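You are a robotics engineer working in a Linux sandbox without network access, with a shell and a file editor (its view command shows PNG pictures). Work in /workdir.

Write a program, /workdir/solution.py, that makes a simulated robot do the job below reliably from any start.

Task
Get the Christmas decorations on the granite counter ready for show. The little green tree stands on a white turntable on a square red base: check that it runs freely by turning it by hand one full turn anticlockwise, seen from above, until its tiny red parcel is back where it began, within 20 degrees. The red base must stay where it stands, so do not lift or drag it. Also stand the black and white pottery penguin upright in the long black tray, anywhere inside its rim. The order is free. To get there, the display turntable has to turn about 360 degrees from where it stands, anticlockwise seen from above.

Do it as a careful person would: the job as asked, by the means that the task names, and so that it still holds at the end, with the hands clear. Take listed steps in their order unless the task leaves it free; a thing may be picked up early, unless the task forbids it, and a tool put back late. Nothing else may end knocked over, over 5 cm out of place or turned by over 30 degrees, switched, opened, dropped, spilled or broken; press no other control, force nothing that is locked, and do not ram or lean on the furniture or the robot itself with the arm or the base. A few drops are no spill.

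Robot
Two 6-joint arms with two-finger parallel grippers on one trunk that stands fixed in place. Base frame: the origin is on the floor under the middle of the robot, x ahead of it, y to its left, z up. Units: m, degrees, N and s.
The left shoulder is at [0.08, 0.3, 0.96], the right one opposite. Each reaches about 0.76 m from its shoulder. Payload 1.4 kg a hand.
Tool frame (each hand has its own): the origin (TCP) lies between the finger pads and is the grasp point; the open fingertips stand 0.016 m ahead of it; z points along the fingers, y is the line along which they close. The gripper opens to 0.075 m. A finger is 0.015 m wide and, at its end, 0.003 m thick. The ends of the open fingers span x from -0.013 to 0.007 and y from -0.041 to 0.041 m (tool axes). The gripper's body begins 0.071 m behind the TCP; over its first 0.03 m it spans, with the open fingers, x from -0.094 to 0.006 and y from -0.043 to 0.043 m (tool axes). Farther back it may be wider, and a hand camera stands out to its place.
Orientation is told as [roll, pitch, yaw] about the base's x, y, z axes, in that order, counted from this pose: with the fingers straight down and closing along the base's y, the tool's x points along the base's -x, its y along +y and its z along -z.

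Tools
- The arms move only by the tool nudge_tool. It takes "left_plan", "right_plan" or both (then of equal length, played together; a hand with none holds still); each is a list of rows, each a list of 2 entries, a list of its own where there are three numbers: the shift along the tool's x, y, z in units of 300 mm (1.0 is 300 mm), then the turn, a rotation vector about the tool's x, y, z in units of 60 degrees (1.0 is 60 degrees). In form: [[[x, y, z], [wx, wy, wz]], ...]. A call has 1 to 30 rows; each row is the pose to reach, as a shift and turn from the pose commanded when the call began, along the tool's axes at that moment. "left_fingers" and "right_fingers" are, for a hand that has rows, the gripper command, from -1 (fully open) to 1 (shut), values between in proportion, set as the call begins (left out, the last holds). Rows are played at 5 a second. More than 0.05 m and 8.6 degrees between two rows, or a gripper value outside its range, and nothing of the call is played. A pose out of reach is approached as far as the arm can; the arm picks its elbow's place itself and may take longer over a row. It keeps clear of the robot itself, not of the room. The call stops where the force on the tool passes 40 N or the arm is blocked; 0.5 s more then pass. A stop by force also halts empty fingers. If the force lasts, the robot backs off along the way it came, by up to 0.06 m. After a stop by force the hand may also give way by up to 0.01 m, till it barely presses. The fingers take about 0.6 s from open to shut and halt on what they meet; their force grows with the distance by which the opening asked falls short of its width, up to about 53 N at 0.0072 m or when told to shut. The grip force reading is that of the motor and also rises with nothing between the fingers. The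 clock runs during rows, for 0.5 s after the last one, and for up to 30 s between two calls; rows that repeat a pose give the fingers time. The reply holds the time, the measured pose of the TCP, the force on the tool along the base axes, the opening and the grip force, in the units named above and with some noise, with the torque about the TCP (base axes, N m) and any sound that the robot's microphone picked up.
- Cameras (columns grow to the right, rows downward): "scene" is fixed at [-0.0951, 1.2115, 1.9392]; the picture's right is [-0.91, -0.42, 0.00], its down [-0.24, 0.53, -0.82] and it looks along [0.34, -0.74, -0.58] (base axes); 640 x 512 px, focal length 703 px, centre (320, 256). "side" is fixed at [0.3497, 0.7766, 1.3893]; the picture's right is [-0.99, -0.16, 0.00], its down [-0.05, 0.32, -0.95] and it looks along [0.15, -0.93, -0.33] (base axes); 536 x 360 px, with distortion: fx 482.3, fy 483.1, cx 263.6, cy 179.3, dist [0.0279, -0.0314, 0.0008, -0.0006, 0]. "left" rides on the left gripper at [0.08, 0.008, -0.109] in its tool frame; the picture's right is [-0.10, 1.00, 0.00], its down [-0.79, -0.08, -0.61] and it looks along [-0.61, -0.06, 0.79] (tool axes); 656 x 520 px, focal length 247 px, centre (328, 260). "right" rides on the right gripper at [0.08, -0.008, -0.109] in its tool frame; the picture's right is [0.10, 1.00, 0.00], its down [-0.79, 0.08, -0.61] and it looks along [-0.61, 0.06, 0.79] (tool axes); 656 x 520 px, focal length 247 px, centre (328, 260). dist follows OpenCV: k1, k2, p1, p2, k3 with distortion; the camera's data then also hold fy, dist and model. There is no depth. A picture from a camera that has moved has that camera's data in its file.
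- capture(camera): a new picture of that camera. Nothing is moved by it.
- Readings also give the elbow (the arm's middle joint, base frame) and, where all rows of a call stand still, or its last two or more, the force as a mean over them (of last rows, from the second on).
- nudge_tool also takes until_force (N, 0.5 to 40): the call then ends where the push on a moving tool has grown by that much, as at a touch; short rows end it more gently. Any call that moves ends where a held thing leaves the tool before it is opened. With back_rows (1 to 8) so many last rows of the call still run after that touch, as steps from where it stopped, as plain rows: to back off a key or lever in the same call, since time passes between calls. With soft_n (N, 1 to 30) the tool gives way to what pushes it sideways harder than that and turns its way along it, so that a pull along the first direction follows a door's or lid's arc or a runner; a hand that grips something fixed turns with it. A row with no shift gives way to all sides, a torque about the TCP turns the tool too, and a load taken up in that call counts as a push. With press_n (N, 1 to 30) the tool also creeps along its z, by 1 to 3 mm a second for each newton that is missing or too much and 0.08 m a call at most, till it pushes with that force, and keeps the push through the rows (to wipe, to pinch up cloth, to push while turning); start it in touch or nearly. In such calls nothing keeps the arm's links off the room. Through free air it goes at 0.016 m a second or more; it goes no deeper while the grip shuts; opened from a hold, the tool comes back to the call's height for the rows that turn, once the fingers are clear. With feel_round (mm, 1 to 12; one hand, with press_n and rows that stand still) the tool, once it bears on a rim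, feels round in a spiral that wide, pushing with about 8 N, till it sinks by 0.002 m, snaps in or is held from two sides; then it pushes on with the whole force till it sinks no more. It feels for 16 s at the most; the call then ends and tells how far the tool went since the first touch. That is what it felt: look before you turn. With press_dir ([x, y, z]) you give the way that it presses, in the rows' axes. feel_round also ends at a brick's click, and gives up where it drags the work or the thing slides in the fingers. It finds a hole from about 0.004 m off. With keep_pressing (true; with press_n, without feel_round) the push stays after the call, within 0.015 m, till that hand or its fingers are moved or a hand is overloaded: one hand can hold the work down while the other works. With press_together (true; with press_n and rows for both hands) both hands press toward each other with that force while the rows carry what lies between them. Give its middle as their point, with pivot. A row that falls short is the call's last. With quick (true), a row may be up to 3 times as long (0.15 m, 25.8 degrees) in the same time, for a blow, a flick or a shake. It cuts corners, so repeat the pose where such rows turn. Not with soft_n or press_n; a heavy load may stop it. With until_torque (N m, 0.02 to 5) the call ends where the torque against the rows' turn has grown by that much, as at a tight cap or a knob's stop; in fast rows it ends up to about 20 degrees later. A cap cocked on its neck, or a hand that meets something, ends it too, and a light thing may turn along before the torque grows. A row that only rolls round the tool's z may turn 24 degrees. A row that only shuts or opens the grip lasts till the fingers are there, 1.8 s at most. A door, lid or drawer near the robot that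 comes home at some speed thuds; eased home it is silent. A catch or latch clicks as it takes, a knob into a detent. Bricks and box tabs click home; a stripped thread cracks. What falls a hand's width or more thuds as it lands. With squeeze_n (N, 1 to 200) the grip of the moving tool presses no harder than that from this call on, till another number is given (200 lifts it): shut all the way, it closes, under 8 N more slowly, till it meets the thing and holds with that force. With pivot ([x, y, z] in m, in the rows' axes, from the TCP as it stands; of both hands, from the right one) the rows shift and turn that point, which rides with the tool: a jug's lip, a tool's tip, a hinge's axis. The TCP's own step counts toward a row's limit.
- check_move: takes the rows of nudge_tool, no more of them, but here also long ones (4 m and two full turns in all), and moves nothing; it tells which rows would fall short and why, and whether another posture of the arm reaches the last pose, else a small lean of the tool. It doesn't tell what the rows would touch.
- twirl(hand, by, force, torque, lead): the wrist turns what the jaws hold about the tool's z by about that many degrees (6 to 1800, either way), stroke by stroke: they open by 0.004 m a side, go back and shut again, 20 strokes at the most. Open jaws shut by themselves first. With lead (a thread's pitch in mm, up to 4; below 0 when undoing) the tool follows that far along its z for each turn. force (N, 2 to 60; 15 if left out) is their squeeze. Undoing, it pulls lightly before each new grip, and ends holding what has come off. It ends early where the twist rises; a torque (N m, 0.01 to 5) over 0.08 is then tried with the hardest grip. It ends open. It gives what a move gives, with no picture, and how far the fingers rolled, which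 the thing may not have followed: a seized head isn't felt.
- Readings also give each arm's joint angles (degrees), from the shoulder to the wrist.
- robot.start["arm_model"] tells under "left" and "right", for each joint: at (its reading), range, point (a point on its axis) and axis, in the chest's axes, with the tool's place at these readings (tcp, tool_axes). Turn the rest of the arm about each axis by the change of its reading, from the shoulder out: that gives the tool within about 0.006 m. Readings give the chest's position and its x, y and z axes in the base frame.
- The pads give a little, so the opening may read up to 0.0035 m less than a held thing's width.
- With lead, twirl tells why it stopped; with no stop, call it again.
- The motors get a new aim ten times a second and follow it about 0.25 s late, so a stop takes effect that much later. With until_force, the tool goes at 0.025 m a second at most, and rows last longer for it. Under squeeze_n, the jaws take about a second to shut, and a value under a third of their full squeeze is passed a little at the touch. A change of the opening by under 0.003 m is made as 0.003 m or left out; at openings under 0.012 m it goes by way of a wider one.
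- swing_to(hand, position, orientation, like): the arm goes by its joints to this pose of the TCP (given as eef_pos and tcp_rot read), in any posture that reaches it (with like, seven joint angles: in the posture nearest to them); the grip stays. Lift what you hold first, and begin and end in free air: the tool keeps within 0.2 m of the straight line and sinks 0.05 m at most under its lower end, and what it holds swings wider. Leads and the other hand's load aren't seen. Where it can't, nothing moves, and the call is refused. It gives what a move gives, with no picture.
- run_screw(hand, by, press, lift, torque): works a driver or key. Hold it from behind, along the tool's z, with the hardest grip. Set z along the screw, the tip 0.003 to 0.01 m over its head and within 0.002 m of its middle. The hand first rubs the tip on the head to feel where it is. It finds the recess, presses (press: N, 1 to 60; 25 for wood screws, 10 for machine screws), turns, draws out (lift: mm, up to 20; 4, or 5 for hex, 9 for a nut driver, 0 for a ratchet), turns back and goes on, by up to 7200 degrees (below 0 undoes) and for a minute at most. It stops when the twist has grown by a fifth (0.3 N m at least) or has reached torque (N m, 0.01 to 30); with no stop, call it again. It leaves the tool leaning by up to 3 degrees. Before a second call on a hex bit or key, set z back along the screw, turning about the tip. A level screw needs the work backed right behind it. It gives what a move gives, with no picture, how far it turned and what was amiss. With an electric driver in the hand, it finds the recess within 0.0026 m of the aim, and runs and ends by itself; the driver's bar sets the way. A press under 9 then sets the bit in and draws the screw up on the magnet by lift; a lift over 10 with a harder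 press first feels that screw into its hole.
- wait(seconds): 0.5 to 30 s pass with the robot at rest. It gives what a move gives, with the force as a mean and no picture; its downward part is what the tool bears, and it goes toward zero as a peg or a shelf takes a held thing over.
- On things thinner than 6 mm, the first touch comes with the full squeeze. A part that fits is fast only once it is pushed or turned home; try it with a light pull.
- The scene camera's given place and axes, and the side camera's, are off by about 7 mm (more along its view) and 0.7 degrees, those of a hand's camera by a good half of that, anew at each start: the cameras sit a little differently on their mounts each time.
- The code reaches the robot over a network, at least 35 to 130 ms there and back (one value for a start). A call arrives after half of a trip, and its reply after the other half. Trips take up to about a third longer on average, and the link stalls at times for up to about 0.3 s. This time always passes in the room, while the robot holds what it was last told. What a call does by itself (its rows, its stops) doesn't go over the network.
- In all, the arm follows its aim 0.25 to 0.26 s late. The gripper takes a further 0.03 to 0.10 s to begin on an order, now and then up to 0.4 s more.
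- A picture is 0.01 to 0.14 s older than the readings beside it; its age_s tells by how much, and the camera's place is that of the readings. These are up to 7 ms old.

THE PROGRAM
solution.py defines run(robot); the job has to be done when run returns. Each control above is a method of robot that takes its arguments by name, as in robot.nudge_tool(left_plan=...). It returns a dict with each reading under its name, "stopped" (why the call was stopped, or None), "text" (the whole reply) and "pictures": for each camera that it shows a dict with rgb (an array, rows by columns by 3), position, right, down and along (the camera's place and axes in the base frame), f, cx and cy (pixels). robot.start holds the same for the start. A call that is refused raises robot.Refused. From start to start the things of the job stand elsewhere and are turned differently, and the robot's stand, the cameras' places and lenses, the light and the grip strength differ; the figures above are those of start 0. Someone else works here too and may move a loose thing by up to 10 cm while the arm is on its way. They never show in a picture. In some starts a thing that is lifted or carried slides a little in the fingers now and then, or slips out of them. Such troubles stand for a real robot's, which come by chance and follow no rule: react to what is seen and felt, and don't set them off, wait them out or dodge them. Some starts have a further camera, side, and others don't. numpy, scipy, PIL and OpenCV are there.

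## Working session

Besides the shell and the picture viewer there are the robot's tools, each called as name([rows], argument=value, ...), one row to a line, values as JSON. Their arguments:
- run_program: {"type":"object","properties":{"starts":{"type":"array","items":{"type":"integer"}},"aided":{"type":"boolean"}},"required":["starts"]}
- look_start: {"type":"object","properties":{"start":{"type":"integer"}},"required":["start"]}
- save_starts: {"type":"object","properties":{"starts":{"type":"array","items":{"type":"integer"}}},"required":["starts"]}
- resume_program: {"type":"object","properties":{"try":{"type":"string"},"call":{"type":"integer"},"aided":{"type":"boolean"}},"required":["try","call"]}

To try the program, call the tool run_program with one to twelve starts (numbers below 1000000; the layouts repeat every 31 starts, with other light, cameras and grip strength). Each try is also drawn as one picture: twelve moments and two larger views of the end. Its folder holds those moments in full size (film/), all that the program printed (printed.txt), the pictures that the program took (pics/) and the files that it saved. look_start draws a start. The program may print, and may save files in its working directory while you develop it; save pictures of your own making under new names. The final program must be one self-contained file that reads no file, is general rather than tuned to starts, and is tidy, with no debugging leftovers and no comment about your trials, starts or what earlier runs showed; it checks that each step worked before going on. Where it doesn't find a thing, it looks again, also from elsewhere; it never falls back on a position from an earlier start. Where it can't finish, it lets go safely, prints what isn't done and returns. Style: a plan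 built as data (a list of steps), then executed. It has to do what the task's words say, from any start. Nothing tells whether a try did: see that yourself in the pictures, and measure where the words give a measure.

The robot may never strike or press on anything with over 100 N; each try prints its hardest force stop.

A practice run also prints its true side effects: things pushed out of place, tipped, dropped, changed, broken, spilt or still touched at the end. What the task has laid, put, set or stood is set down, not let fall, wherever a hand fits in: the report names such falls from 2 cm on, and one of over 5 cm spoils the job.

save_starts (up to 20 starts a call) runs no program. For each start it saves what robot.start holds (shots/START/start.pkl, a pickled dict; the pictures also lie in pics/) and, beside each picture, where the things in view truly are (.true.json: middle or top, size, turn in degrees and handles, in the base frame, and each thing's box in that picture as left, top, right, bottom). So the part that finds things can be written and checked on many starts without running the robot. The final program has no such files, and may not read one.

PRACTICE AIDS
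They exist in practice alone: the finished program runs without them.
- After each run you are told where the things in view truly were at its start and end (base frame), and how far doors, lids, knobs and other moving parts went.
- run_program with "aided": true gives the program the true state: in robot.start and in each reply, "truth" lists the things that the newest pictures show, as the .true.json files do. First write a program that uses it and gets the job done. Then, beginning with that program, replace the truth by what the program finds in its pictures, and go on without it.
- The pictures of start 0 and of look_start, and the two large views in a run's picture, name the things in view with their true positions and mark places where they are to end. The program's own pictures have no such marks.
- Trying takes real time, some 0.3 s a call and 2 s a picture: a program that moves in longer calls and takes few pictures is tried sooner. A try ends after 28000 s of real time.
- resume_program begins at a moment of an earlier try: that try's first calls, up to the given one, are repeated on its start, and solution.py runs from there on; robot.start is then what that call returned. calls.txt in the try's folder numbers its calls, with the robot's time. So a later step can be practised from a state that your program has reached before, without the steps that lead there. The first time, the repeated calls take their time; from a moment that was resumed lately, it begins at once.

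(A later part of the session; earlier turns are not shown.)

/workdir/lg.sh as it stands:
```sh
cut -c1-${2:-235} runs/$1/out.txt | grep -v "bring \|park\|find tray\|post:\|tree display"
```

```bash
cd /workdir; ls; cat mk.sh; wc -l src/*; sh lg.sh 099_start294 190 | head -120
```

```text
__pycache__
c1.py
c2.py
c3.py
c4.py
c5.py
c6.py
c7.py
c8.py
c9.py
crops.py
dev.py
dims.py
dr.py
ds.py
e1.py
e2.py
e3.py
f1.py
f2.py
f3.py
f4.py
f5.py
f6.py
f7.py
final.py
fing.py
fviews.pkl
fviews2.pkl
geo.py
gs.py
j1.py
j2.py
k1.py
k2.py
k3.py
k4.py
k5.py
k6.py
k7.pkl
k7.py
k8.py
k9.py
kin.py
lg.sh
m1.py
m2.py
m3.py
m4.py
m5.py
mk.sh
mont.py
off.py
old_final.py
p1.py
p2.py
p3.pkl
p3.py
p4.py
p5.py
p6.py
pc.py
pd.py
pics
pmodel.pkl
post.py
pviews.pkl
pviews2.pkl
r1.py
r2.py
r3.py
r4.py
r5.py
r6.py
r7.py
resume_from.txt
runs
shots
solution.py
sposes.pkl
src
src_v1
src_v10
src_v11
src_v12
src_v13
src_v14
src_v15
src_v16
src_v2
src_v3
src_v4
src_v5
src_v6
src_v7
src_v8
src_v9
st.py
start0
summ.py
sviews.pkl
t1.py
t2.py
t3.py
t4.py
t5.py
t6.py
t7.py
t8.py
t9.py
td.py
v1.py
v10.py
v11.py
v12.py
v13.py
v14.py
v15.py
v16.py
v2.py
v3.py
v4.py
v5.py
v6.py
v7.py
v8.py
v9.pkl
v9.py
vis.py
w1.py
w2.py
w3.pkl
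w3.py
w4.py
x1.py
x10.py
x11.py
x12.py
x13.py
x14.py
x15.py
x16.py
x17.py
x2.py
x3.py
x5.py
x6.py
x7.py
x8.py
x9.py
xlib.py
xx.py
zoom.py
cd /workdir; cat src/[a-g]_*.py > final.py; cat final.py dev.py $1 > solution.py; python -m py_compile solution.py
  126 src/a_geometry.py
  115 src/b_things.py
  302 src/c_vision.py
  187 src/d_arm.py
  115 src/e_turn.py
  384 src/f_penguin.py
   48 src/g_plan.py
 1277 total
#6 t=11.9 reach_tree l at [0.5138 0.2907 1.0915] dip 36 az 42 lag [-2.4  0.3  1.8] [ 0.2 -0.2  0.3] F [-0.8, -1.1, -0.1] w 0.075 g 0.0 el 71.9 
#8 t=14.7 reach_tree l at [0.5484 0.3216 1.0663] dip 36 az 41 lag [-1.7 -1.3  7.3] [ 0.3 -0.4  0.3] F [-1.4, -0.3, 1.9] w 0.075 g 0.1 el 72.9 
    TURNED 0.0 true None base None None
#10 t=19.6 turn_round/stroke/swing l at [0.5505 0.3247 1.0594] dip 37 az -32 lag [-1.  -0.1  2. ] [ 0.1 -0.   0.4] F [-4.1, -2.0, -3.3] w 0.075 g 0.1 el 74.5 
#12 t=24.2 turn_round/stroke/pinch l at [0.5515 0.324  1.0604] dip 37 az -33 lag [ 0.  -0.8  3. ] [ 0.2 -0.5 -0.3] F [2.4, 0.8, 2.1] w 0.0371 g 12.4 el 74.2 
#14 t=28.7 turn_round/stroke/swing l at [0.5497 0.323  1.0585] dip 38 az 39 lag [-0.7 -0.6  3.6] [ 0.3 -0.2 -1. ] F [-2.3, 1.0, 0.2] w 0.0363 g 7.7 el 73.2 
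#15 t=30.7 turn_round/stroke l at [0.5497 0.3227 1.0574] dip 38 az 39 lag [-0.7 -0.9  2.5] [-0.2 -0.2 -0.7] F [-2.4, 0.8, -1.1] w 0.075 g 0.1 el 72.9 
    TURNED 68.4 true None base None None
#17 t=35.6 turn_round/stroke/swing l at [0.5501 0.3229 1.0595] dip 37 az -33 lag [-1.4 -0.9  2.3] [ 0.2 -0.3  0.4] F [-1.5, -1.7, 0.3] w 0.075 g 0.1 el 74.7 
#19 t=40.3 turn_round/stroke/pinch l at [0.5519 0.3235 1.0598] dip 37 az -33 lag [ 0.4 -0.3  2.6] [ 0.3 -0.9 -0.1] F [-2.8, -1.5, -0.2] w 0.0369 g 12.4 el 74.4 
#21 t=44.9 turn_round/stroke/swing l at [0.5507 0.3236 1.0577] dip 38 az 39 lag [-0.5 -0.6  3.4] [ 0.  -0.1 -1.1] F [-4.9, 1.3, -3.0] w 0.0361 g 9.3 el 73.3 
#22 t=47.7 turn_round/stroke l at [0.5506 0.323  1.0583] dip 38 az 38 lag [-0.6 -1.2  4. ] [ 0.5  0.1 -1.8] F [-0.4, -0.6, -1.1] w 0.075 g 0.1 el 73.3 
    TURNED 137.1 true None base None None
#24 t=52.6 turn_round/stroke/swing l at [0.5507 0.3232 1.0583] dip 37 az -35 lag [-0.7  0.1  0.7] [ 0.2 -0.3  0.5] F [-6.6, -2.4, -3.9] w 0.075 g 0.1 el 73.7 
#26 t=57.2 turn_round/stroke/pinch l at [0.5516 0.3236 1.0601] dip 37 az -35 lag [0.2 0.5 2.5] [ 0.2 -0.5 -0. ] F [-3.8, -1.7, -0.2] w 0.0374 g 6.8 el 72.9 
#28 t=61.8 turn_round/stroke/swing l at [0.5506 0.3225 1.059 ] dip 38 az 38 lag [ 0.1 -1.3  4.4] [ 0.3 -0.7 -0.9] F [-4.9, 0.9, 0.1] w 0.0357 g 9.3 el 73.9 
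#29 t=64.6 turn_round/stroke l at [0.5506 0.3223 1.0594] dip 38 az 38 lag [ 0.1 -1.5  4.8] [ 0.7 -0.4 -1.5] F [0.3, -0.4, -0.1] w 0.0745 g 0.1 el 74.0 
    TURNED 209.5 true None base None None
#31 t=69.6 turn_round/stroke/swing l at [0.5505 0.3228 1.0593] dip 37 az -36 lag [-1.  -0.   1.6] [ 0.3 -0.3  0.3] F [-5.0, -2.4, -3.3] w 0.0745 g 0.2 el 72.7 
#33 t=74.2 turn_round/stroke/pinch l at [0.5516 0.3232 1.0604] dip 37 az -36 lag [0.1 0.4 2.7] [ 0.2 -0.5  0.2] F [-0.5, -1.2, 0.4] w 0.0373 g 9.2 el 72.2 
#35 t=79.5 turn_round/stroke/swing l at [0.5504 0.3228 1.0587] dip 38 az 39 lag [-0.2 -1.   4.1] [ 0.5 -0.2 -0.9] F [0.3, 0.1, 1.3] w 0.0359 g 7.5 el 73.2 
#36 t=81.5 turn_round/stroke l at [0.5498 0.3228 1.0571] dip 38 az 39 lag [-0.8 -1.   2.5] [ 0.2 -0.1 -0.6] F [-3.4, 0.3, -1.5] w 0.0749 g 0.1 el 73.1 
    TURNED 277.7 true None base None None
#38 t=85.2 turn_round/stroke/swing l at [0.5502 0.3231 1.0575] dip 37 az -1 lag [-0.1 -0.1 -2.4] [0.  0.2 0.2] F [3.0, -0.9, 1.6] w 0.0749 g 0.0 el 87.4 
#40 t=90.1 turn_round/stroke/pinch l at [0.5514 0.3228 1.0598] dip 37 az -1 lag [ 1.1 -0.4 -0.1] [ 0.3 -0.2 -0.5] F [0.4, 0.7, -0.1] w 0.0357 g 12.7 el 87.1 
#42 t=93.7 turn_round/stroke/swing l at [0.551  0.3229 1.0584] dip 38 az 39 lag [-0.7 -0.7  3.3] [ 0.  -0.4 -0.8] F [-5.6, -0.1, -3.0] w 0.0354 g 10.3 el 72.7 
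#43 t=96.5 turn_round/stroke l at [0.551  0.3225 1.0587] dip 38 az 39 lag [-0.7 -1.1  3.6] [ 0.  -0.4 -1.1] F [-0.5, 0.0, -0.2] w 0.075 g 0.0 el 72.7 
    TURNED 321.3 true None base None None
#45 t=100.1 turn_round/stroke/swing l at [0.5505 0.322  1.0573] dip 37 az 2 lag [ 0.7 -0.4 -3.6] [0.1 0.5 0.5] F [3.9, -0.5, 1.8] w 0.075 g 0.1 el 87.6 
#47 t=104.8 turn_round/stroke/pinch l at [0.5522 0.3229 1.0598] dip 36 az 2 lag [ 2.4  0.5 -1.1] [ 0.4 -0.2 -0.1] F [2.1, -0.7, 0.6] w 0.0354 g 10.6 el 87.6 
#49 t=108.0 turn_round/stroke/swing l at [0.5512 0.323  1.0579] dip 38 az 40 lag [-1.2 -1.   3.1] [-0.3 -0.4 -0.7] F [-5.4, 1.1, -2.3] w 0.0354 g 10.1 el 72.5 
#50 t=110.2 turn_round/stroke l at [0.5516 0.3237 1.0574] dip 38 az 40 lag [-0.8 -0.3  2.6] [-0.3 -0.3 -0.4] F [-4.7, 0.3, -2.2] w 0.075 g 0.1 el 72.1 
    TURNED 360.7 true None base None None
>>> The turntable has turned by 361 degrees, and its base has shifted by 2 mm.
#52 t=112.4 withdraw l at [0.5517 0.3237 1.0574] dip 38 az 40 lag [-0.7 -0.3  2.6] [-0.3 -0.3 -0.4] F [-4.0, 0.3, -2.4] w 0.075 g 0.0 el 72.0 
#53 t=115.6 withdraw l at [0.4893 0.2731 1.1038] dip 38 az 40 lag [ 1.5  0.7 -8.4] [ 0.1  1.2 -0.2] F [1.1, 0.7, -2.4] w 0.075 g 0.1 el 71.2 
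    find penguin: [ 0.6978 -0.0245  0.966 ] tilt 5 q 0.94 l 0.54 yaw -46 head in tool [-168.5   83.1  298.4] | true None None None
    GRASP right az 6 dip 19 roll 0 short 0 gaps [ 27. 240.  14.   8. 266.  24.] sides (0.0375, 0.0375) penguin [ 0.6915 -0.0271  0.9667] yaw -46 place [ 0.5533 -0.0416  0.9676] post [ 0.007 
    find penguin: [ 0.7062 -0.0203  0.9668] tilt 4 q 0.93 l 0.91 yaw -44 head in tool [-104.   -47.2  304. ] | true None None None
    GRASP right az 12 dip 19 roll 0 short 0 gaps [ 29. 242.  14.   8. 264.  24.] sides (0.0375, 0.0375) penguin [ 0.7029 -0.0211  0.9683] yaw -44 place [ 0.569  -0.0496  0.9658] post [ 0.004
#60 t=157.6 approach r at [ 0.5825 -0.0428  1.1081] dip 18 az 11 lag [-3.1  0.7  1.1] [0.1 0.4 0.3] F [-3.5, -2.5, -0.8] w 0.075 g 0.2 el 76.1 
    find penguin: [ 0.7857 -0.0389  0.9689] tilt 5 q 0.97 l 0.49 yaw -59 head in tool [-19.7 -31.6 195.8] | true None None None
>>> Approach: the penguin is no longer where it stood.
#62 t=164.4 withdraw/let_go r at [ 0.5226 -0.0569  1.1613] dip 18 az 11 lag [ 3.6  0.7 -3.3] [-0.3  0.1  0.2] F [3.6, 1.7, 1.8] w 0.075 g 0.0 el 78.1 
    find penguin: [ 0.8074 -0.0118  0.9687] tilt 3 q 0.85 l 0.26 yaw -55 head in tool [-248.4   72.8  379.8] | true None None None
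    GRASP left az -12 dip -5 roll -35 short 0.032 gaps [ -1. 131.  39.   8. 193.  42.] sides (0.0375, 0.029) penguin [ 0.7954 -0.0175  0.9715] yaw -56 place [0.5523 0.034  0.9643] post [-0.0
    find penguin: [ 0.7759 -0.0499  0.9274] tilt 2 q 0.95 l 0.72 yaw -63 head in tool [-142.6   -2.2  402. ] | true None None None
    GRASP left az -30 dip -2 roll 35 short 0.042 gaps [  9. 109.  27.   8. 173.  49.] sides (0.024, 0.0375) penguin [ 0.779  -0.0507  0.9266] yaw -63 place [0.5541 0.0791 0.9371] post [-0.10
#71 t=218.6 approach l at [0.6464 0.0069 1.1063] dip 21 az -30 lag [-2.7  0.7  3.2] [-0.3  0.1  0.3] F [-6.7, 3.3, -2.7] w 0.0617 g 0.0 el 42.8 
    find penguin: [ 0.7815 -0.0344  0.9373] tilt 2 q 0.84 l 0.79 yaw -62 head in tool [ 27.8  15.6 154.3] | true None None None
    GRASP left az -30 dip -5 roll 35 short 0.032 gaps [  1. 106.  22.   8. 173.  50.] sides (0.024, 0.0375) penguin [ 0.7815 -0.0344  0.9373] yaw -62 place [0.5564 0.0954 0.9443] post [-0.10
#73 t=226.3 approach l at [ 0.7057 -0.0027  1.0744] dip 2 az -30 lag [-1.8  0.4  4.4] [-0.2  0.5  0.2] F [-0.3, 0.2, 0.6] w 0.0617 g 0.0 el 57.1 
    follow penguin: [ 0.781  -0.0295  0.9388] tilt 3 q 0.90 l 0.65 yaw -61 head in tool [ 31.6 -11.1  80.2] | true None None None
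    GRASP left az -30 dip -5 roll 35 short 0.026 gaps [  2. 106.  20.   8. 172.  51.] sides (0.024, 0.0375) penguin [ 0.781  -0.0295  0.9388] yaw -61 place [0.5558 0.1003 0.9427] post [-0.10
#75 t=230.6 approach l at [ 0.7354 -0.0193  1.0849] dip 0 az -30 lag [-0.5  1.9  7.3] [-0.4 -0.5 -0.1] F [-6.9, 3.7, -2.2] w 0.0617 g 0.1 el 29.4 
    follow penguin: [ 0.7797 -0.0308  0.9383] tilt 2 q 0.88 l 0.64 yaw -62 head in tool [ 40.9 -21.7  44.2] | true None None None
    GRASP left az -30 dip -5 roll 35 short 0.026 gaps [  2. 105.  20.   8. 172.  51.] sides (0.024, 0.0375) penguin [ 0.7797 -0.0308  0.9383] yaw -62 place [0.5545 0.0991 0.9412] post [-0.10
>>> Approach: the penguin is out of the left arm's reach.
#77 t=236.3 withdraw/let_go l at [ 0.6743 -0.0069  1.1303] dip 1 az -30 lag [  3.7  -0.9 -10.7] [0.6 1.3 0. ] F [6.9, -3.6, 1.6] w 0.0617 g 0.0 el 60.2 
    find penguin: [ 0.8101 -0.0102  0.9694] tilt 3 q 0.96 l 0.23 yaw -52 head in tool [-248.7   73.2  381.4] | true None None None
    GRASP left az -12 dip -5 roll -35 short 0.032 gaps [ -1. 131.  38.   8. 193.  41.] sides (0.0375, 0.029) penguin [ 0.7942 -0.0178  0.9725] yaw -55 place [0.5521 0.0335 0.9649] post [-0.0
    find penguin: [ 0.7778 -0.0514  0.9257] tilt 2 q 0.95 l 0.72 yaw -64 head in tool [-145.6   -2.4  406. ] | true None None None
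    GRASP left az -42 dip -2 roll 35 short 0.042 gaps [  7.  90.  34.   8. 159.  56.] sides (0.029, 0.0375) penguin [ 0.7789 -0.0513  0.9261] yaw -64 place [0.5567 0.1162 0.9368] post [-0.10
#86 t=290.4 approach l at [0.658  0.0296 1.1046] dip 21 az -42 lag [-1.9  0.1  6.2] [-0.3 -0.3  0.5] F [-8.7, 2.7, -4.1] w 0.0666 g 0.0 el 43.2 
    find penguin: [ 0.7805 -0.0351  0.9376] tilt 2 q 0.85 l 0.81 yaw -63 head in tool [ 28.9  16.5 151. ] | true None None None
    GRASP left az -36 dip -5 roll 35 short 0.032 gaps [ -0. 104.  23.   8. 163.  57.] sides (0.029, 0.0375) penguin [ 0.7805 -0.0351  0.9376] yaw -63 place [0.5578 0.1264 0.9454] post [-0.10
#88 t=298.7 approach l at [ 0.7044 -0.0009  1.0747] dip 1 az -36 lag [-0.6  2.9  9.1] [-0.  -0.7 -0.2] F [-1.5, 1.0, 1.4] w 0.0666 g 0.1 el 59.5 
    follow penguin: [ 0.78   -0.0335  0.9387] tilt 3 q 0.88 l 0.69 yaw -62 head in tool [34.8 -9.5 80.9] | true None None None
    GRASP left az -36 dip -5 roll 35 short 0.026 gaps [  0. 104.  19.   8. 163.  57.] sides (0.029, 0.0375) penguin [ 0.78   -0.0335  0.9387] yaw -62 place [0.5572 0.1282 0.9415] post [-0.10
#90 t=303.1 approach l at [ 0.7342 -0.0269  1.0809] dip -0 az -36 lag [-0.4  1.8  8.1] [-0.4 -0.7  0. ] F [-12.9, 6.8, -2.3] w 0.0666 g 0.1 el 30.6 
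    follow penguin: [ 0.78   -0.0319  0.9393] tilt 3 q 0.88 l 0.71 yaw -62 head in tool [ 43.7 -10.7  39.2] | true None None None
    GRASP left az -36 dip -5 roll 35 short 0.026 gaps [  0. 104.  19.   8. 163.  56.] sides (0.029, 0.0375) penguin [ 0.78   -0.0319  0.9393] yaw -62 place [0.5573 0.1298 0.9408] post [-0.10
>>> Approach: the penguin is out of the left arm's reach.
#92 t=309.1 withdraw/let_go l at [ 0.6735 -0.0092  1.1277] dip 0 az -36 lag [ 2.4 -2.6 -9.3] [0.5 1.2 0.1] F [6.3, -3.8, 1.7] w 0.0666 g 0.2 el 62.0 
    find penguin: [ 0.8345 -0.0021  0.9636] tilt 3 q 0.94 l 0.24 yaw -54 head in tool [-261.3   75.2  404.9] | true None None None
    GRASP left az -12 dip -5 roll -35 short 0.032 gaps [ -1. 130.  39.   8. 193.  42.] sides (0.0375, 0.029) penguin [ 0.7962 -0.0185  0.9716] yaw -56 place [0.5536 0.0328 0.9639] post [-0.0
    find penguin: [ 0.7768 -0.0508  0.9274] tilt 2 q 0.95 l 0.64 yaw -63 head in tool [-147.2   -3.1  401.3] | true None None None
    GRASP left az -24 dip -2 roll 35 short 0.042 gaps [  8. 144.  23.   8. 199.  43.] sides (0.024, 0.0375) penguin [ 0.7785 -0.0515  0.9269] yaw -64 place [0.5526 0.049  0.9366] post [-0.1 
#101 t=362.8 approach l at [ 0.6399 -0.0097  1.1095] dip 20 az -24 lag [-2.3 -0.6  7. ] [-0.5 -0.4  0.3] F [-0.8, -0.8, 0.8] w 0.0611 g 0.0 el 38.4 
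    find penguin: [ 0.7817 -0.0337  0.9367] tilt 2 q 0.94 l 0.70 yaw -62 head in tool [ 34.1  16.  157.1] | true None None None
    GRASP left az -30 dip -5 roll 35 short 0.032 gaps [  1. 101.  22.   8. 170.  50.] sides (0.024, 0.0375) penguin [ 0.7817 -0.0337  0.9367] yaw -62 place [0.5572 0.0956 0.9452] post [-0.1 
#103 t=371.4 approach l at [ 0.7066 -0.0029  1.0769] dip 2 az -30 lag [-1.8 -0.5  7.1] [-0.2 -0.1  0.2] F [-1.1, -0.5, 1.0] w 0.0611 g 0.1 el 56.5 
    follow penguin: [ 0.7815 -0.0294  0.9385] tilt 3 q 0.92 l 0.65 yaw -61 head in tool [ 34.2 -13.   79.1] | true None None None
    GRASP left az -30 dip -5 roll 35 short 0.026 gaps [  2. 100.  20.   8. 169.  51.] sides (0.024, 0.0375) penguin [ 0.7815 -0.0294  0.9385] yaw -61 place [0.5569 0.1001 0.9418] post [-0.1 
#105 t=375.4 approach l at [ 0.7349 -0.0189  1.0839] dip 0 az -30 lag [-1.   1.8  6.7] [-0.4 -0.4 -0.1] F [-8.1, 3.9, -1.4] w 0.0611 g 0.2 el 31.5 
    follow penguin: [ 0.7795 -0.0306  0.9384] tilt 3 q 0.88 l 0.68 yaw -62 head in tool [ 40.1 -21.3  44.6] | true None None None
    GRASP left az -30 dip -5 roll 35 short 0.026 gaps [  2. 100.  20.   8. 169.  51.] sides (0.024, 0.0375) penguin [ 0.7795 -0.0306  0.9384] yaw -62 place [0.5549 0.0989 0.9426] post [-0.1 
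>>> Approach: the penguin is out of the left arm's reach.
#107 t=381.3 withdraw/let_go l at [ 0.673  -0.0061  1.1294] dip 0 az -30 lag [  2.9  -0.5 -10.6] [ 0.5  1.1 -0. ] F [6.6, -4.1, 1.3] w 0.0611 g 0.1 el 61.7 
    find penguin: [ 0.7909 -0.0198  0.9734] tilt 3 q 0.91 l 0.23 yaw -56 head in tool [-238.4   69.3  364.1] | true None None None
    GRASP right az 12 dip -2 roll -35 short 0.042 gaps [  1. 207.   9.   8. 280.  11.] sides (0.029, 0.0375) penguin [ 0.7955 -0.018   0.9722] yaw -56 place [ 0.5547 -0.0693  0.9686] post [-
    find penguin: [ 0.8018 -0.0165  0.9738] tilt 3 q 0.96 l 0.89 yaw -59 head in tool [-173.2  -59.2  372.2] | true None None None
    GRASP right az 12 dip -2 roll -35 short 0.042 gaps [ -2. 206.   9.   8. 279.  11.] sides (0.029, 0.0375) penguin [ 0.8002 -0.0162  0.9745] yaw -58 place [ 0.5688 -0.0656  0.9656] post [-
#114 t=426.0 approach r at [ 0.6347 -0.0051  1.1222] dip 16 az 11 lag [-3.  -0.6  3.8] [ 0.1  0.1 -0.1] F [-3.7, -1.8, -0.6] w 0.067 g 0.0 el 42.8 
    find penguin: [ 0.7853 -0.0379  0.9677] tilt 5 q 0.90 l 0.81 yaw -59 head in tool [ 45.5 -36.5 143.1] | true None None None
    GRASP right az 12 dip 1 roll -35 short 0.016 gaps [  9. 208.   1.   8. 281.  10.] sides (0.029, 0.0375) penguin [ 0.7853 -0.0379  0.9677] yaw -59 place [ 0.5541 -0.0876  0.9525] post [-0
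#116 t=435.1 approach r at [ 0.7007 -0.0156  1.0767] dip -3 az 12 lag [-2.8  0.6  3. ] [ 0.   0.3 -0.1] F [-4.7, -3.2, -0.3] w 0.067 g 0.1 el 61.0 
    follow penguin: [ 0.7745 -0.0406  0.9642] tilt 5 q 0.83 l 0.40 yaw -60 head in tool [ 33.7 -19.3  57.9] | true None None None
    GRASP right az 12 dip 7 roll -35 short 0.016 gaps [ 20. 212.   7.   8. 281.  10.] sides (0.029, 0.0375) penguin [ 0.7745 -0.0406  0.9642] yaw -60 place [ 0.5433 -0.0903  0.9491] post [-0
#118 t=439.7 approach r at [ 0.7285 -0.0127  1.0914] dip 2 az 12 lag [-1.9  0.5  8.2] [ 0.2 -1.1 -0.2] F [-10.0, -4.5, -3.0] w 0.067 g 0.0 el 30.9 
    follow penguin: [ 0.7793 -0.0386  0.9635] tilt 6 q 0.86 l 0.34 yaw -60 head in tool [40.1 -8.9 35.8] | true None None None
    GRASP right az 12 dip 4 roll -35 short 0.013 gaps [ 16. 210.   1.   8. 281.  10.] sides (0.029, 0.0375) penguin [ 0.7793 -0.0386  0.9635] yaw -60 place [ 0.5484 -0.0885  0.9457] post [-0
#120 t=444.1 reach_head r at [ 0.7537 -0.0316  1.0525] dip -0 az 12 lag [-2.7  2.3  3.2] [-0.   0.1 -0.1] F [-4.1, -1.6, 0.7] w 0.067 g 0.1 el 34.5 
    follow penguin: NONE | true None None None
    find penguin: NONE | true None None None
>>> Reach head: the penguin is no longer where it stood.
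#122 t=449.8 withdraw/let_go r at [ 0.6908 -0.0238  1.0966] dip -0 az 12 lag [  3.2  -0.1 -12.1] [-0.5  1.   0.1] F [6.3, 4.2, 0.0] w 0.067 g 0.0 el 61.0 
    find penguin: [ 0.7904 -0.0195  0.9726] tilt 3 q 0.91 l 0.24 yaw -57 head in tool [-239.1   69.5  366.6] | true None None None
    GRASP right az 12 dip -2 roll -35 short 0.042 gaps [  2. 206.   9.   8. 279.  11.] sides (0.029, 0.0375) penguin [ 0.7955 -0.0176  0.9718] yaw -57 place [ 0.554  -0.0691  0.9688] post [-
    find penguin: [ 0.7965 -0.0168  0.975 ] tilt 3 q 0.92 l 0.88 yaw -57 head in tool [-171.8  -57.2  370.7] | true None None None
    GRASP right az 18 dip -2 roll -35 short 0.042 gaps [ -0. 215.  -3.   8. 287.   1.] sides (0.024, 0.0375) penguin [ 0.7997 -0.0164  0.9728] yaw -58 place [ 0.5539 -0.0909  0.9781] post [-
#129 t=491.9 approach r at [ 0.64   -0.0123  1.1262] dip 19 az 18 lag [-2.4  0.1  5.2] [ 0.6 -0.4 -0.2] F [-7.0, -3.6, -4.5] w 0.0611 g 0.1 el 39.3 
    find penguin: [ 0.7896 -0.0363  0.9689] tilt 6 q 0.91 l 0.84 yaw -58 head in tool [ 47.6 -43.6 137.8] | true None None None
    GRASP right az 12 dip 1 roll -35 short 0.019 gaps [  8. 203.  -3.   8. 282.   9.] sides (0.024, 0.0375) penguin [ 0.7896 -0.0363  0.9689] yaw -58 place [ 0.5438 -0.0893  0.9509] post [-0
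#131 t=500.2 approach r at [ 0.7006 -0.0103  1.0727] dip -3 az 12 lag [-2.2  1.5  3.6] [0.2 0.3 0.4] F [-8.5, -5.1, -1.5] w 0.0611 g 0.1 el 60.5 
    follow penguin: [ 0.7734 -0.0409  0.9639] tilt 6 q 0.82 l 0.49 yaw -61 head in tool [ 34.5 -25.4  55.5] | true None None None
    GRASP right az 12 dip 10 roll -35 short 0.019 gaps [ 28. 211.   6.   8. 281.  10.] sides (0.024, 0.0375) penguin [ 0.7734 -0.0409  0.9639] yaw -61 place [ 0.5275 -0.0936  0.9471] post [-
#133 t=504.7 approach r at [ 0.7212 -0.0106  1.0872] dip 4 az 12 lag [-1.9  0.5  9.4] [ 0.1 -1.   0.1] F [-8.7, -4.2, -1.7] w 0.0611 g 0.1 el 31.7 
    follow penguin: [ 0.7794 -0.0382  0.9637] tilt 6 q 0.83 l 0.47 yaw -59 head in tool [ 36.6 -15.7  43.6] | true None None None
    GRASP right az 12 dip 7 roll -35 short 0.019 gaps [ 22. 208.   3.   8. 282.   9.] sides (0.024, 0.0375) penguin [ 0.7794 -0.0382  0.9637] yaw -59 place [ 0.5335 -0.0911  0.9463] post [-0
```

```bash
cd /workdir; sh lg.sh 099_start294 190 | tail -n +121 | cut -c1-200; ls runs/099_start294; cat src/g_plan.py
```

```text
#135 t=509.0 reach_head r at [ 0.7485 -0.032   1.0597] dip 2 az 12 lag [-1.9  0.6 10.6] [ 0.5 -0.8 -0.1] F [-0.1, 0.7, 1.6] w 0.0611 g 0.1 el 33.2 
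    follow penguin: NONE | true None None None
    find penguin: NONE | true None None None
>>> Reach head: the penguin is no longer where it stood.
#137 t=515.5 withdraw/let_go r at [ 0.6856 -0.0234  1.1042] dip 2 az 12 lag [  3.2   0.7 -11.6] [-0.6  0.9  0.1] F [5.1, 3.3, 0.1] w 0.0611 g 0.1 el 58.9 
    find penguin: [ 0.7899 -0.0196  0.9729] tilt 3 q 0.87 l 0.26 yaw -56 head in tool [-240.2   71.2  363.1] | true None None None
    GRASP left az -12 dip -5 roll -35 short 0.032 gaps [ -0. 132.  38.   8. 194.  41.] sides (0.0375, 0.029) penguin [ 0.7937 -0.0182  0.9721] yaw -56 place [0.5523 0.0329 0.9643] post [-0.0
    find penguin: [ 0.7765 -0.0515  0.9271] tilt 2 q 0.97 l 0.70 yaw -63 head in tool [-148.8   -2.8  403. ] | true None None None
    GRASP left az -24 dip -2 roll 35 short 0.042 gaps [  8.  79.  23.   8. 164.  43.] sides (0.024, 0.0375) penguin [ 0.7784 -0.0516  0.9268] yaw -62 place [0.5531 0.0486 0.9362] post [-0.10
#146 t=561.9 approach l at [ 0.6385 -0.008   1.1049] dip 21 az -24 lag [-3.5  1.1  2.6] [-0.   0.2  0.3] F [-5.6, 2.3, -3.0] w 0.0617 g 0.1 el 40.1 
    find penguin: [ 0.7805 -0.0335  0.9369] tilt 2 q 0.86 l 0.74 yaw -62 head in tool [ 27.8  18.6 157.1] | true None None None
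    GRASP left az -30 dip -5 roll 35 short 0.032 gaps [  1.  36.  23.   8. 134.  50.] sides (0.024, 0.0375) penguin [ 0.7805 -0.0335  0.9369] yaw -62 place [0.5567 0.0953 0.9473] post [-0.10
#148 t=570.0 approach l at [ 0.7053 -0.0041  1.0772] dip 2 az -30 lag [-2.9 -1.3  6.6] [-0.2  0.1  0.2] F [-3.6, 2.0, 0.6] w 0.0617 g 0.1 el 56.0 
    follow penguin: [ 0.7815 -0.0292  0.9387] tilt 3 q 0.90 l 0.65 yaw -61 head in tool [ 34.6 -11.2  80.3] | true None None None
    GRASP left az -30 dip -5 roll 35 short 0.026 gaps [  2.  35.  20.   8. 133.  51.] sides (0.024, 0.0375) penguin [ 0.7815 -0.0292  0.9387] yaw -61 place [0.5575 0.0998 0.9431] post [-0.10
#150 t=574.1 approach l at [ 0.7348 -0.0197  1.0854] dip 0 az -30 lag [-1.3  1.4  7.9] [-0.4 -0.3  0.1] F [1.3, 0.0, 1.2] w 0.0617 g 0.1 el 29.3 
    follow penguin: [ 0.7804 -0.0301  0.939 ] tilt 2 q 0.88 l 0.63 yaw -62 head in tool [ 41.8 -20.3  44.3] | true None None None
    GRASP left az -30 dip -5 roll 35 short 0.026 gaps [  2.  36.  20.   8. 134.  50.] sides (0.024, 0.0375) penguin [ 0.7804 -0.0301  0.939 ] yaw -62 place [0.5564 0.0991 0.9412] post [-0.10
>>> Approach: the penguin is out of the left arm's reach.
#152 t=579.8 withdraw/let_go l at [ 0.6733 -0.0076  1.1313] dip 1 az -30 lag [  3.3  -1.2 -10.2] [0.6 1.  0.2] F [7.5, -3.2, 1.5] w 0.0617 g 0.0 el 60.3 
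    find penguin: [ 0.7931 -0.0144  0.9714] tilt 1 q 0.90 l 0.25 yaw -50 head in tool [-241.7   71.4  368.4] | true None None None
    GRASP right az 12 dip -2 roll -35 short 0.042 gaps [  2. 207.  10.   8. 280.  11.] sides (0.029, 0.0375) penguin [ 0.7943 -0.0178  0.9721] yaw -56 place [ 0.5551 -0.0689  0.9682] post [-
    find penguin: [ 0.798  -0.0177  0.9748] tilt 4 q 0.96 l 0.87 yaw -57 head in tool [-169.7  -55.8  369.3] | true None None None
    GRASP right az 18 dip -2 roll -35 short 0.032 gaps [  1. 211.  -2.   8. 290.   0.] sides (0.024, 0.0375) penguin [ 0.7999 -0.0175  0.9745] yaw -58 place [ 0.5694 -0.0926  0.9659] post [-
#159 t=624.1 approach r at [ 0.6407 -0.0097  1.1145] dip 16 az 18 lag [-2.7  1.2  3.9] [ 0.2 -0.1 -0. ] F [0.6, 1.3, 1.2] w 0.0614 g 0.1 el 51.2 
    find penguin: [ 0.7865 -0.0374  0.9692] tilt 6 q 0.91 l 0.85 yaw -59 head in tool [ 46.6 -46.1 129.8] | true None None None
    GRASP right az 6 dip 1 roll 0 short 0.019 gaps [  1. 236.  11.   8. 268.  20.] sides (0.024, 0.0375) penguin [ 0.7865 -0.0374  0.9692] yaw -59 place [ 0.5549 -0.0622  0.9525] post [-0.09
#161 t=633.1 approach r at [ 0.7008 -0.0232  1.0926] dip -3 az 6 lag [-3.1  0.   3.3] [-0.8  0.1  0.4] F [-6.5, -3.6, -1.3] w 0.0614 g 0.1 el 59.6 
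    follow penguin: [ 0.7747 -0.0434  0.9613] tilt 6 q 0.83 l 0.36 yaw -61 head in tool [ 35.7 -21.9  59.8] | true None None None
    GRASP right az 6 dip 4 roll 0 short 0.01 gaps [  8. 237.   8.   8. 268.  19.] sides (0.024, 0.0375) penguin [ 0.7747 -0.0434  0.9613] yaw -61 place [ 0.5432 -0.0682  0.9439] post [-0.092
#163 t=637.5 approach r at [ 0.7362 -0.0251  1.1028] dip -2 az 6 lag [-2.4 -0.   8.2] [ 0.1 -0.8 -0.1] F [-8.2, -3.4, -2.3] w 0.0614 g 0.1 el 31.8 
    follow penguin: [ 0.7779 -0.0404  0.9605] tilt 5 q 0.83 l 0.33 yaw -60 head in tool [ 43.5 -15.2  29.5] | true None None None
    GRASP right az 6 dip 4 roll 0 short 0.013 gaps [  8. 237.   9.   8. 267.  20.] sides (0.024, 0.0375) penguin [ 0.7779 -0.0404  0.9605] yaw -60 place [ 0.5463 -0.0651  0.9447] post [-0.09
#165 t=641.8 reach_head r at [ 0.7527 -0.0299  1.0692] dip -2 az 6 lag [-3.3  3.2  6.8] [-0.1 -0.5  0.1] F [-15.4, -7.0, -2.4] w 0.0614 g 0.0 el 30.9 
    follow penguin: [ 0.7764 -0.0398  0.9593] tilt 5 q 0.71 l 0.58 yaw -60 head in tool [10.2 -8.  14.9] | true None None None
#167 t=646.2 reach_head r at [ 0.7541 -0.0307  1.0581] dip -1 az 6 lag [-2.5  3.3  6. ] [ 0.5 -0.4  0.4] F [-9.9, -4.2, -0.5] w 0.0614 g 0.1 el 32.6 
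    follow penguin: [ 0.7743 -0.0393  0.9587] tilt 4 q 0.63 l 0.39 yaw -60 head in tool [-0.7 -7.7 13.7] | true None None None
#169 t=649.2 grip r at [ 0.7561 -0.0343  1.056 ] dip -1 az 6 lag [-0.5 -0.3  3.9] [ 0.4 -0.4 -0.2] F [1.6, 0.1, 0.3] w 0.0411 g 31.5 el 32.4 
    follow penguin: [ 0.7734 -0.0371  0.9585] tilt 3 q 0.66 l 0.09 yaw -60 head in tool [-2.8 -0.4 13.2] | true None None None
#171 t=653.0 lift/bring_foot r at [ 0.7485 -0.0393  1.0917] dip -1 az 7 lag [  3.4   3.5 -45.6] [-2.7  5.2  0.1] F [12.1, 6.2, -0.3] w 0.0411 g 31.4 el 29.9 
    follow penguin: [ 0.7646 -0.0418  0.9941] tilt 3 q 0.63 l 0.09 yaw -59 head in tool [-2.8 -0.7 12.5] | true None None None
#173 t=659.0 carry/bring_foot r at [ 0.5361 -0.0578  1.0911] dip -1 az 6 lag [  3.6   0.4 -30.2] [-3.   4.5  0.2] F [4.1, 3.0, -1.5] w 0.0411 g 31.0 el 112.8 
    follow penguin: [ 0.5539 -0.0601  0.9939] tilt 3 q 0.63 l 0.03 yaw -60 head in tool [-3.1 -0.7 13.7] | true None None None
#175 t=663.5 set_down r at [ 0.5339 -0.0569  1.0576] dip -2 az 6 lag [-0.9 -2.1 -6.8] [-1.   1.9 -0. ] F [-1.1, -0.5, 0.9] w 0.0411 g 30.6 el 118.6 
#176 t=665.3 set_down/lower r at [ 0.5343 -0.0565  1.0571] dip -3 az 6 lag [-0.5 -1.7 -2.3] [-0.4  1.  -0.1] F [0.7, -0.2, 2.2] w 0.0411 g 30.5 el 119.1 
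#177 t=667.1 set_down/lower r at [ 0.5345 -0.0568  1.0566] dip -4 az 6 lag [-0.3 -2.   2.2] [-0.1  0.4 -0.2] F [-0.2, -0.3, 2.4] w 0.0411 g 31.3 el 119.5 
#178 t=668.9 set_down/lower r at [ 0.5347 -0.0574  1.0569] dip -4 az 6 lag [ 0.2 -0.6  0.3] [ 0.   0.1 -0.1] F [0.8, 0.0, 0.6] w 0.0411 g 30.6 el 119.5 
    follow penguin: NONE | true None None None
#180 t=671.1 let_go r at [ 0.5347 -0.0575  1.0569] dip -4 az 6 lag [ 0.2 -0.7  0.3] [ 0.   0.1 -0.1] F [-0.8, -0.6, -0.6] w 0.0611 g 0.0 el 119.5 
#181 t=674.9 let_go r at [ 0.4742 -0.0659  1.1126] dip -4 az 6 lag [2.9 0.7 0.3] [0.6 0.  0.4] F [2.7, 1.9, 0.6] w 0.0611 g 0.1 el 124.0 
    find penguin: [ 0.5815 -0.0511  0.9594] tilt 5 q 0.84 l 0.60 yaw -58 head in tool [-72.4  82.4 221.2] | true None None None
>>> The penguin stands in the tray, 7 mm from its middle line.
calls.txt
film
film.png
log.pkl
out.txt
pics
printed.txt
solution.py
start.pkl
# ---------------------------------------------------------------- the plan

# A job is taken up while its goal is open and `when` holds; `back_off` follows whether or not it worked.
Job = namedtuple("Job", "goal steps back_off when", defaults=[lambda: True])
ROUNDS = 8


def make_plan(cell):
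    turntable, penguin, fallen = Turntable(cell), Penguin(cell), FallenPenguin(cell)
    return [
        Job("turn the turntable one full turn anticlockwise",
            steps=[turntable.find_display, turntable.reach_tree, turntable.turn_round, turntable.check_base],
            back_off=turntable.withdraw),
        Job("stand the penguin in the tray",
            steps=[penguin.survey, penguin.approach, penguin.reach_head, penguin.grip, penguin.lift,
                   penguin.carry, penguin.set_down, penguin.let_go, penguin.check_tray],
            back_off=penguin.withdraw),
        Job("stand the penguin in the tray",
            steps=[penguin.check_landing],
            back_off=cell.park_all, when=lambda: penguin.slipped),
        Job("stand the penguin in the tray",
            steps=[fallen.survey, fallen.approach, fallen.reach_head, fallen.grip, fallen.lift,
                   fallen.carry, fallen.set_down, fallen.let_go, fallen.check_tray],
            back_off=fallen.withdraw, when=lambda: penguin.missing),
    ]


def attempt(steps):
    for step in steps:
        try:
            step()
        except Trouble as trouble:
            print(f"{step.__name__.replace('_', ' ').capitalize()}: {trouble}.")
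            return False
    return True


def run(robot):
    plan = make_plan(Cell(robot))
    open_goals = {job.goal for job in plan}
    for job in plan * ROUNDS:
        if job.goal in open_goals and job.when():
            if attempt(job.steps):
                open_goals.remove(job.goal)
            if not (attempt([job.back_off]) or attempt([job.back_off])):
                break
    for goal in sorted(open_goals):
        print(f"Not done: {goal}.")
```

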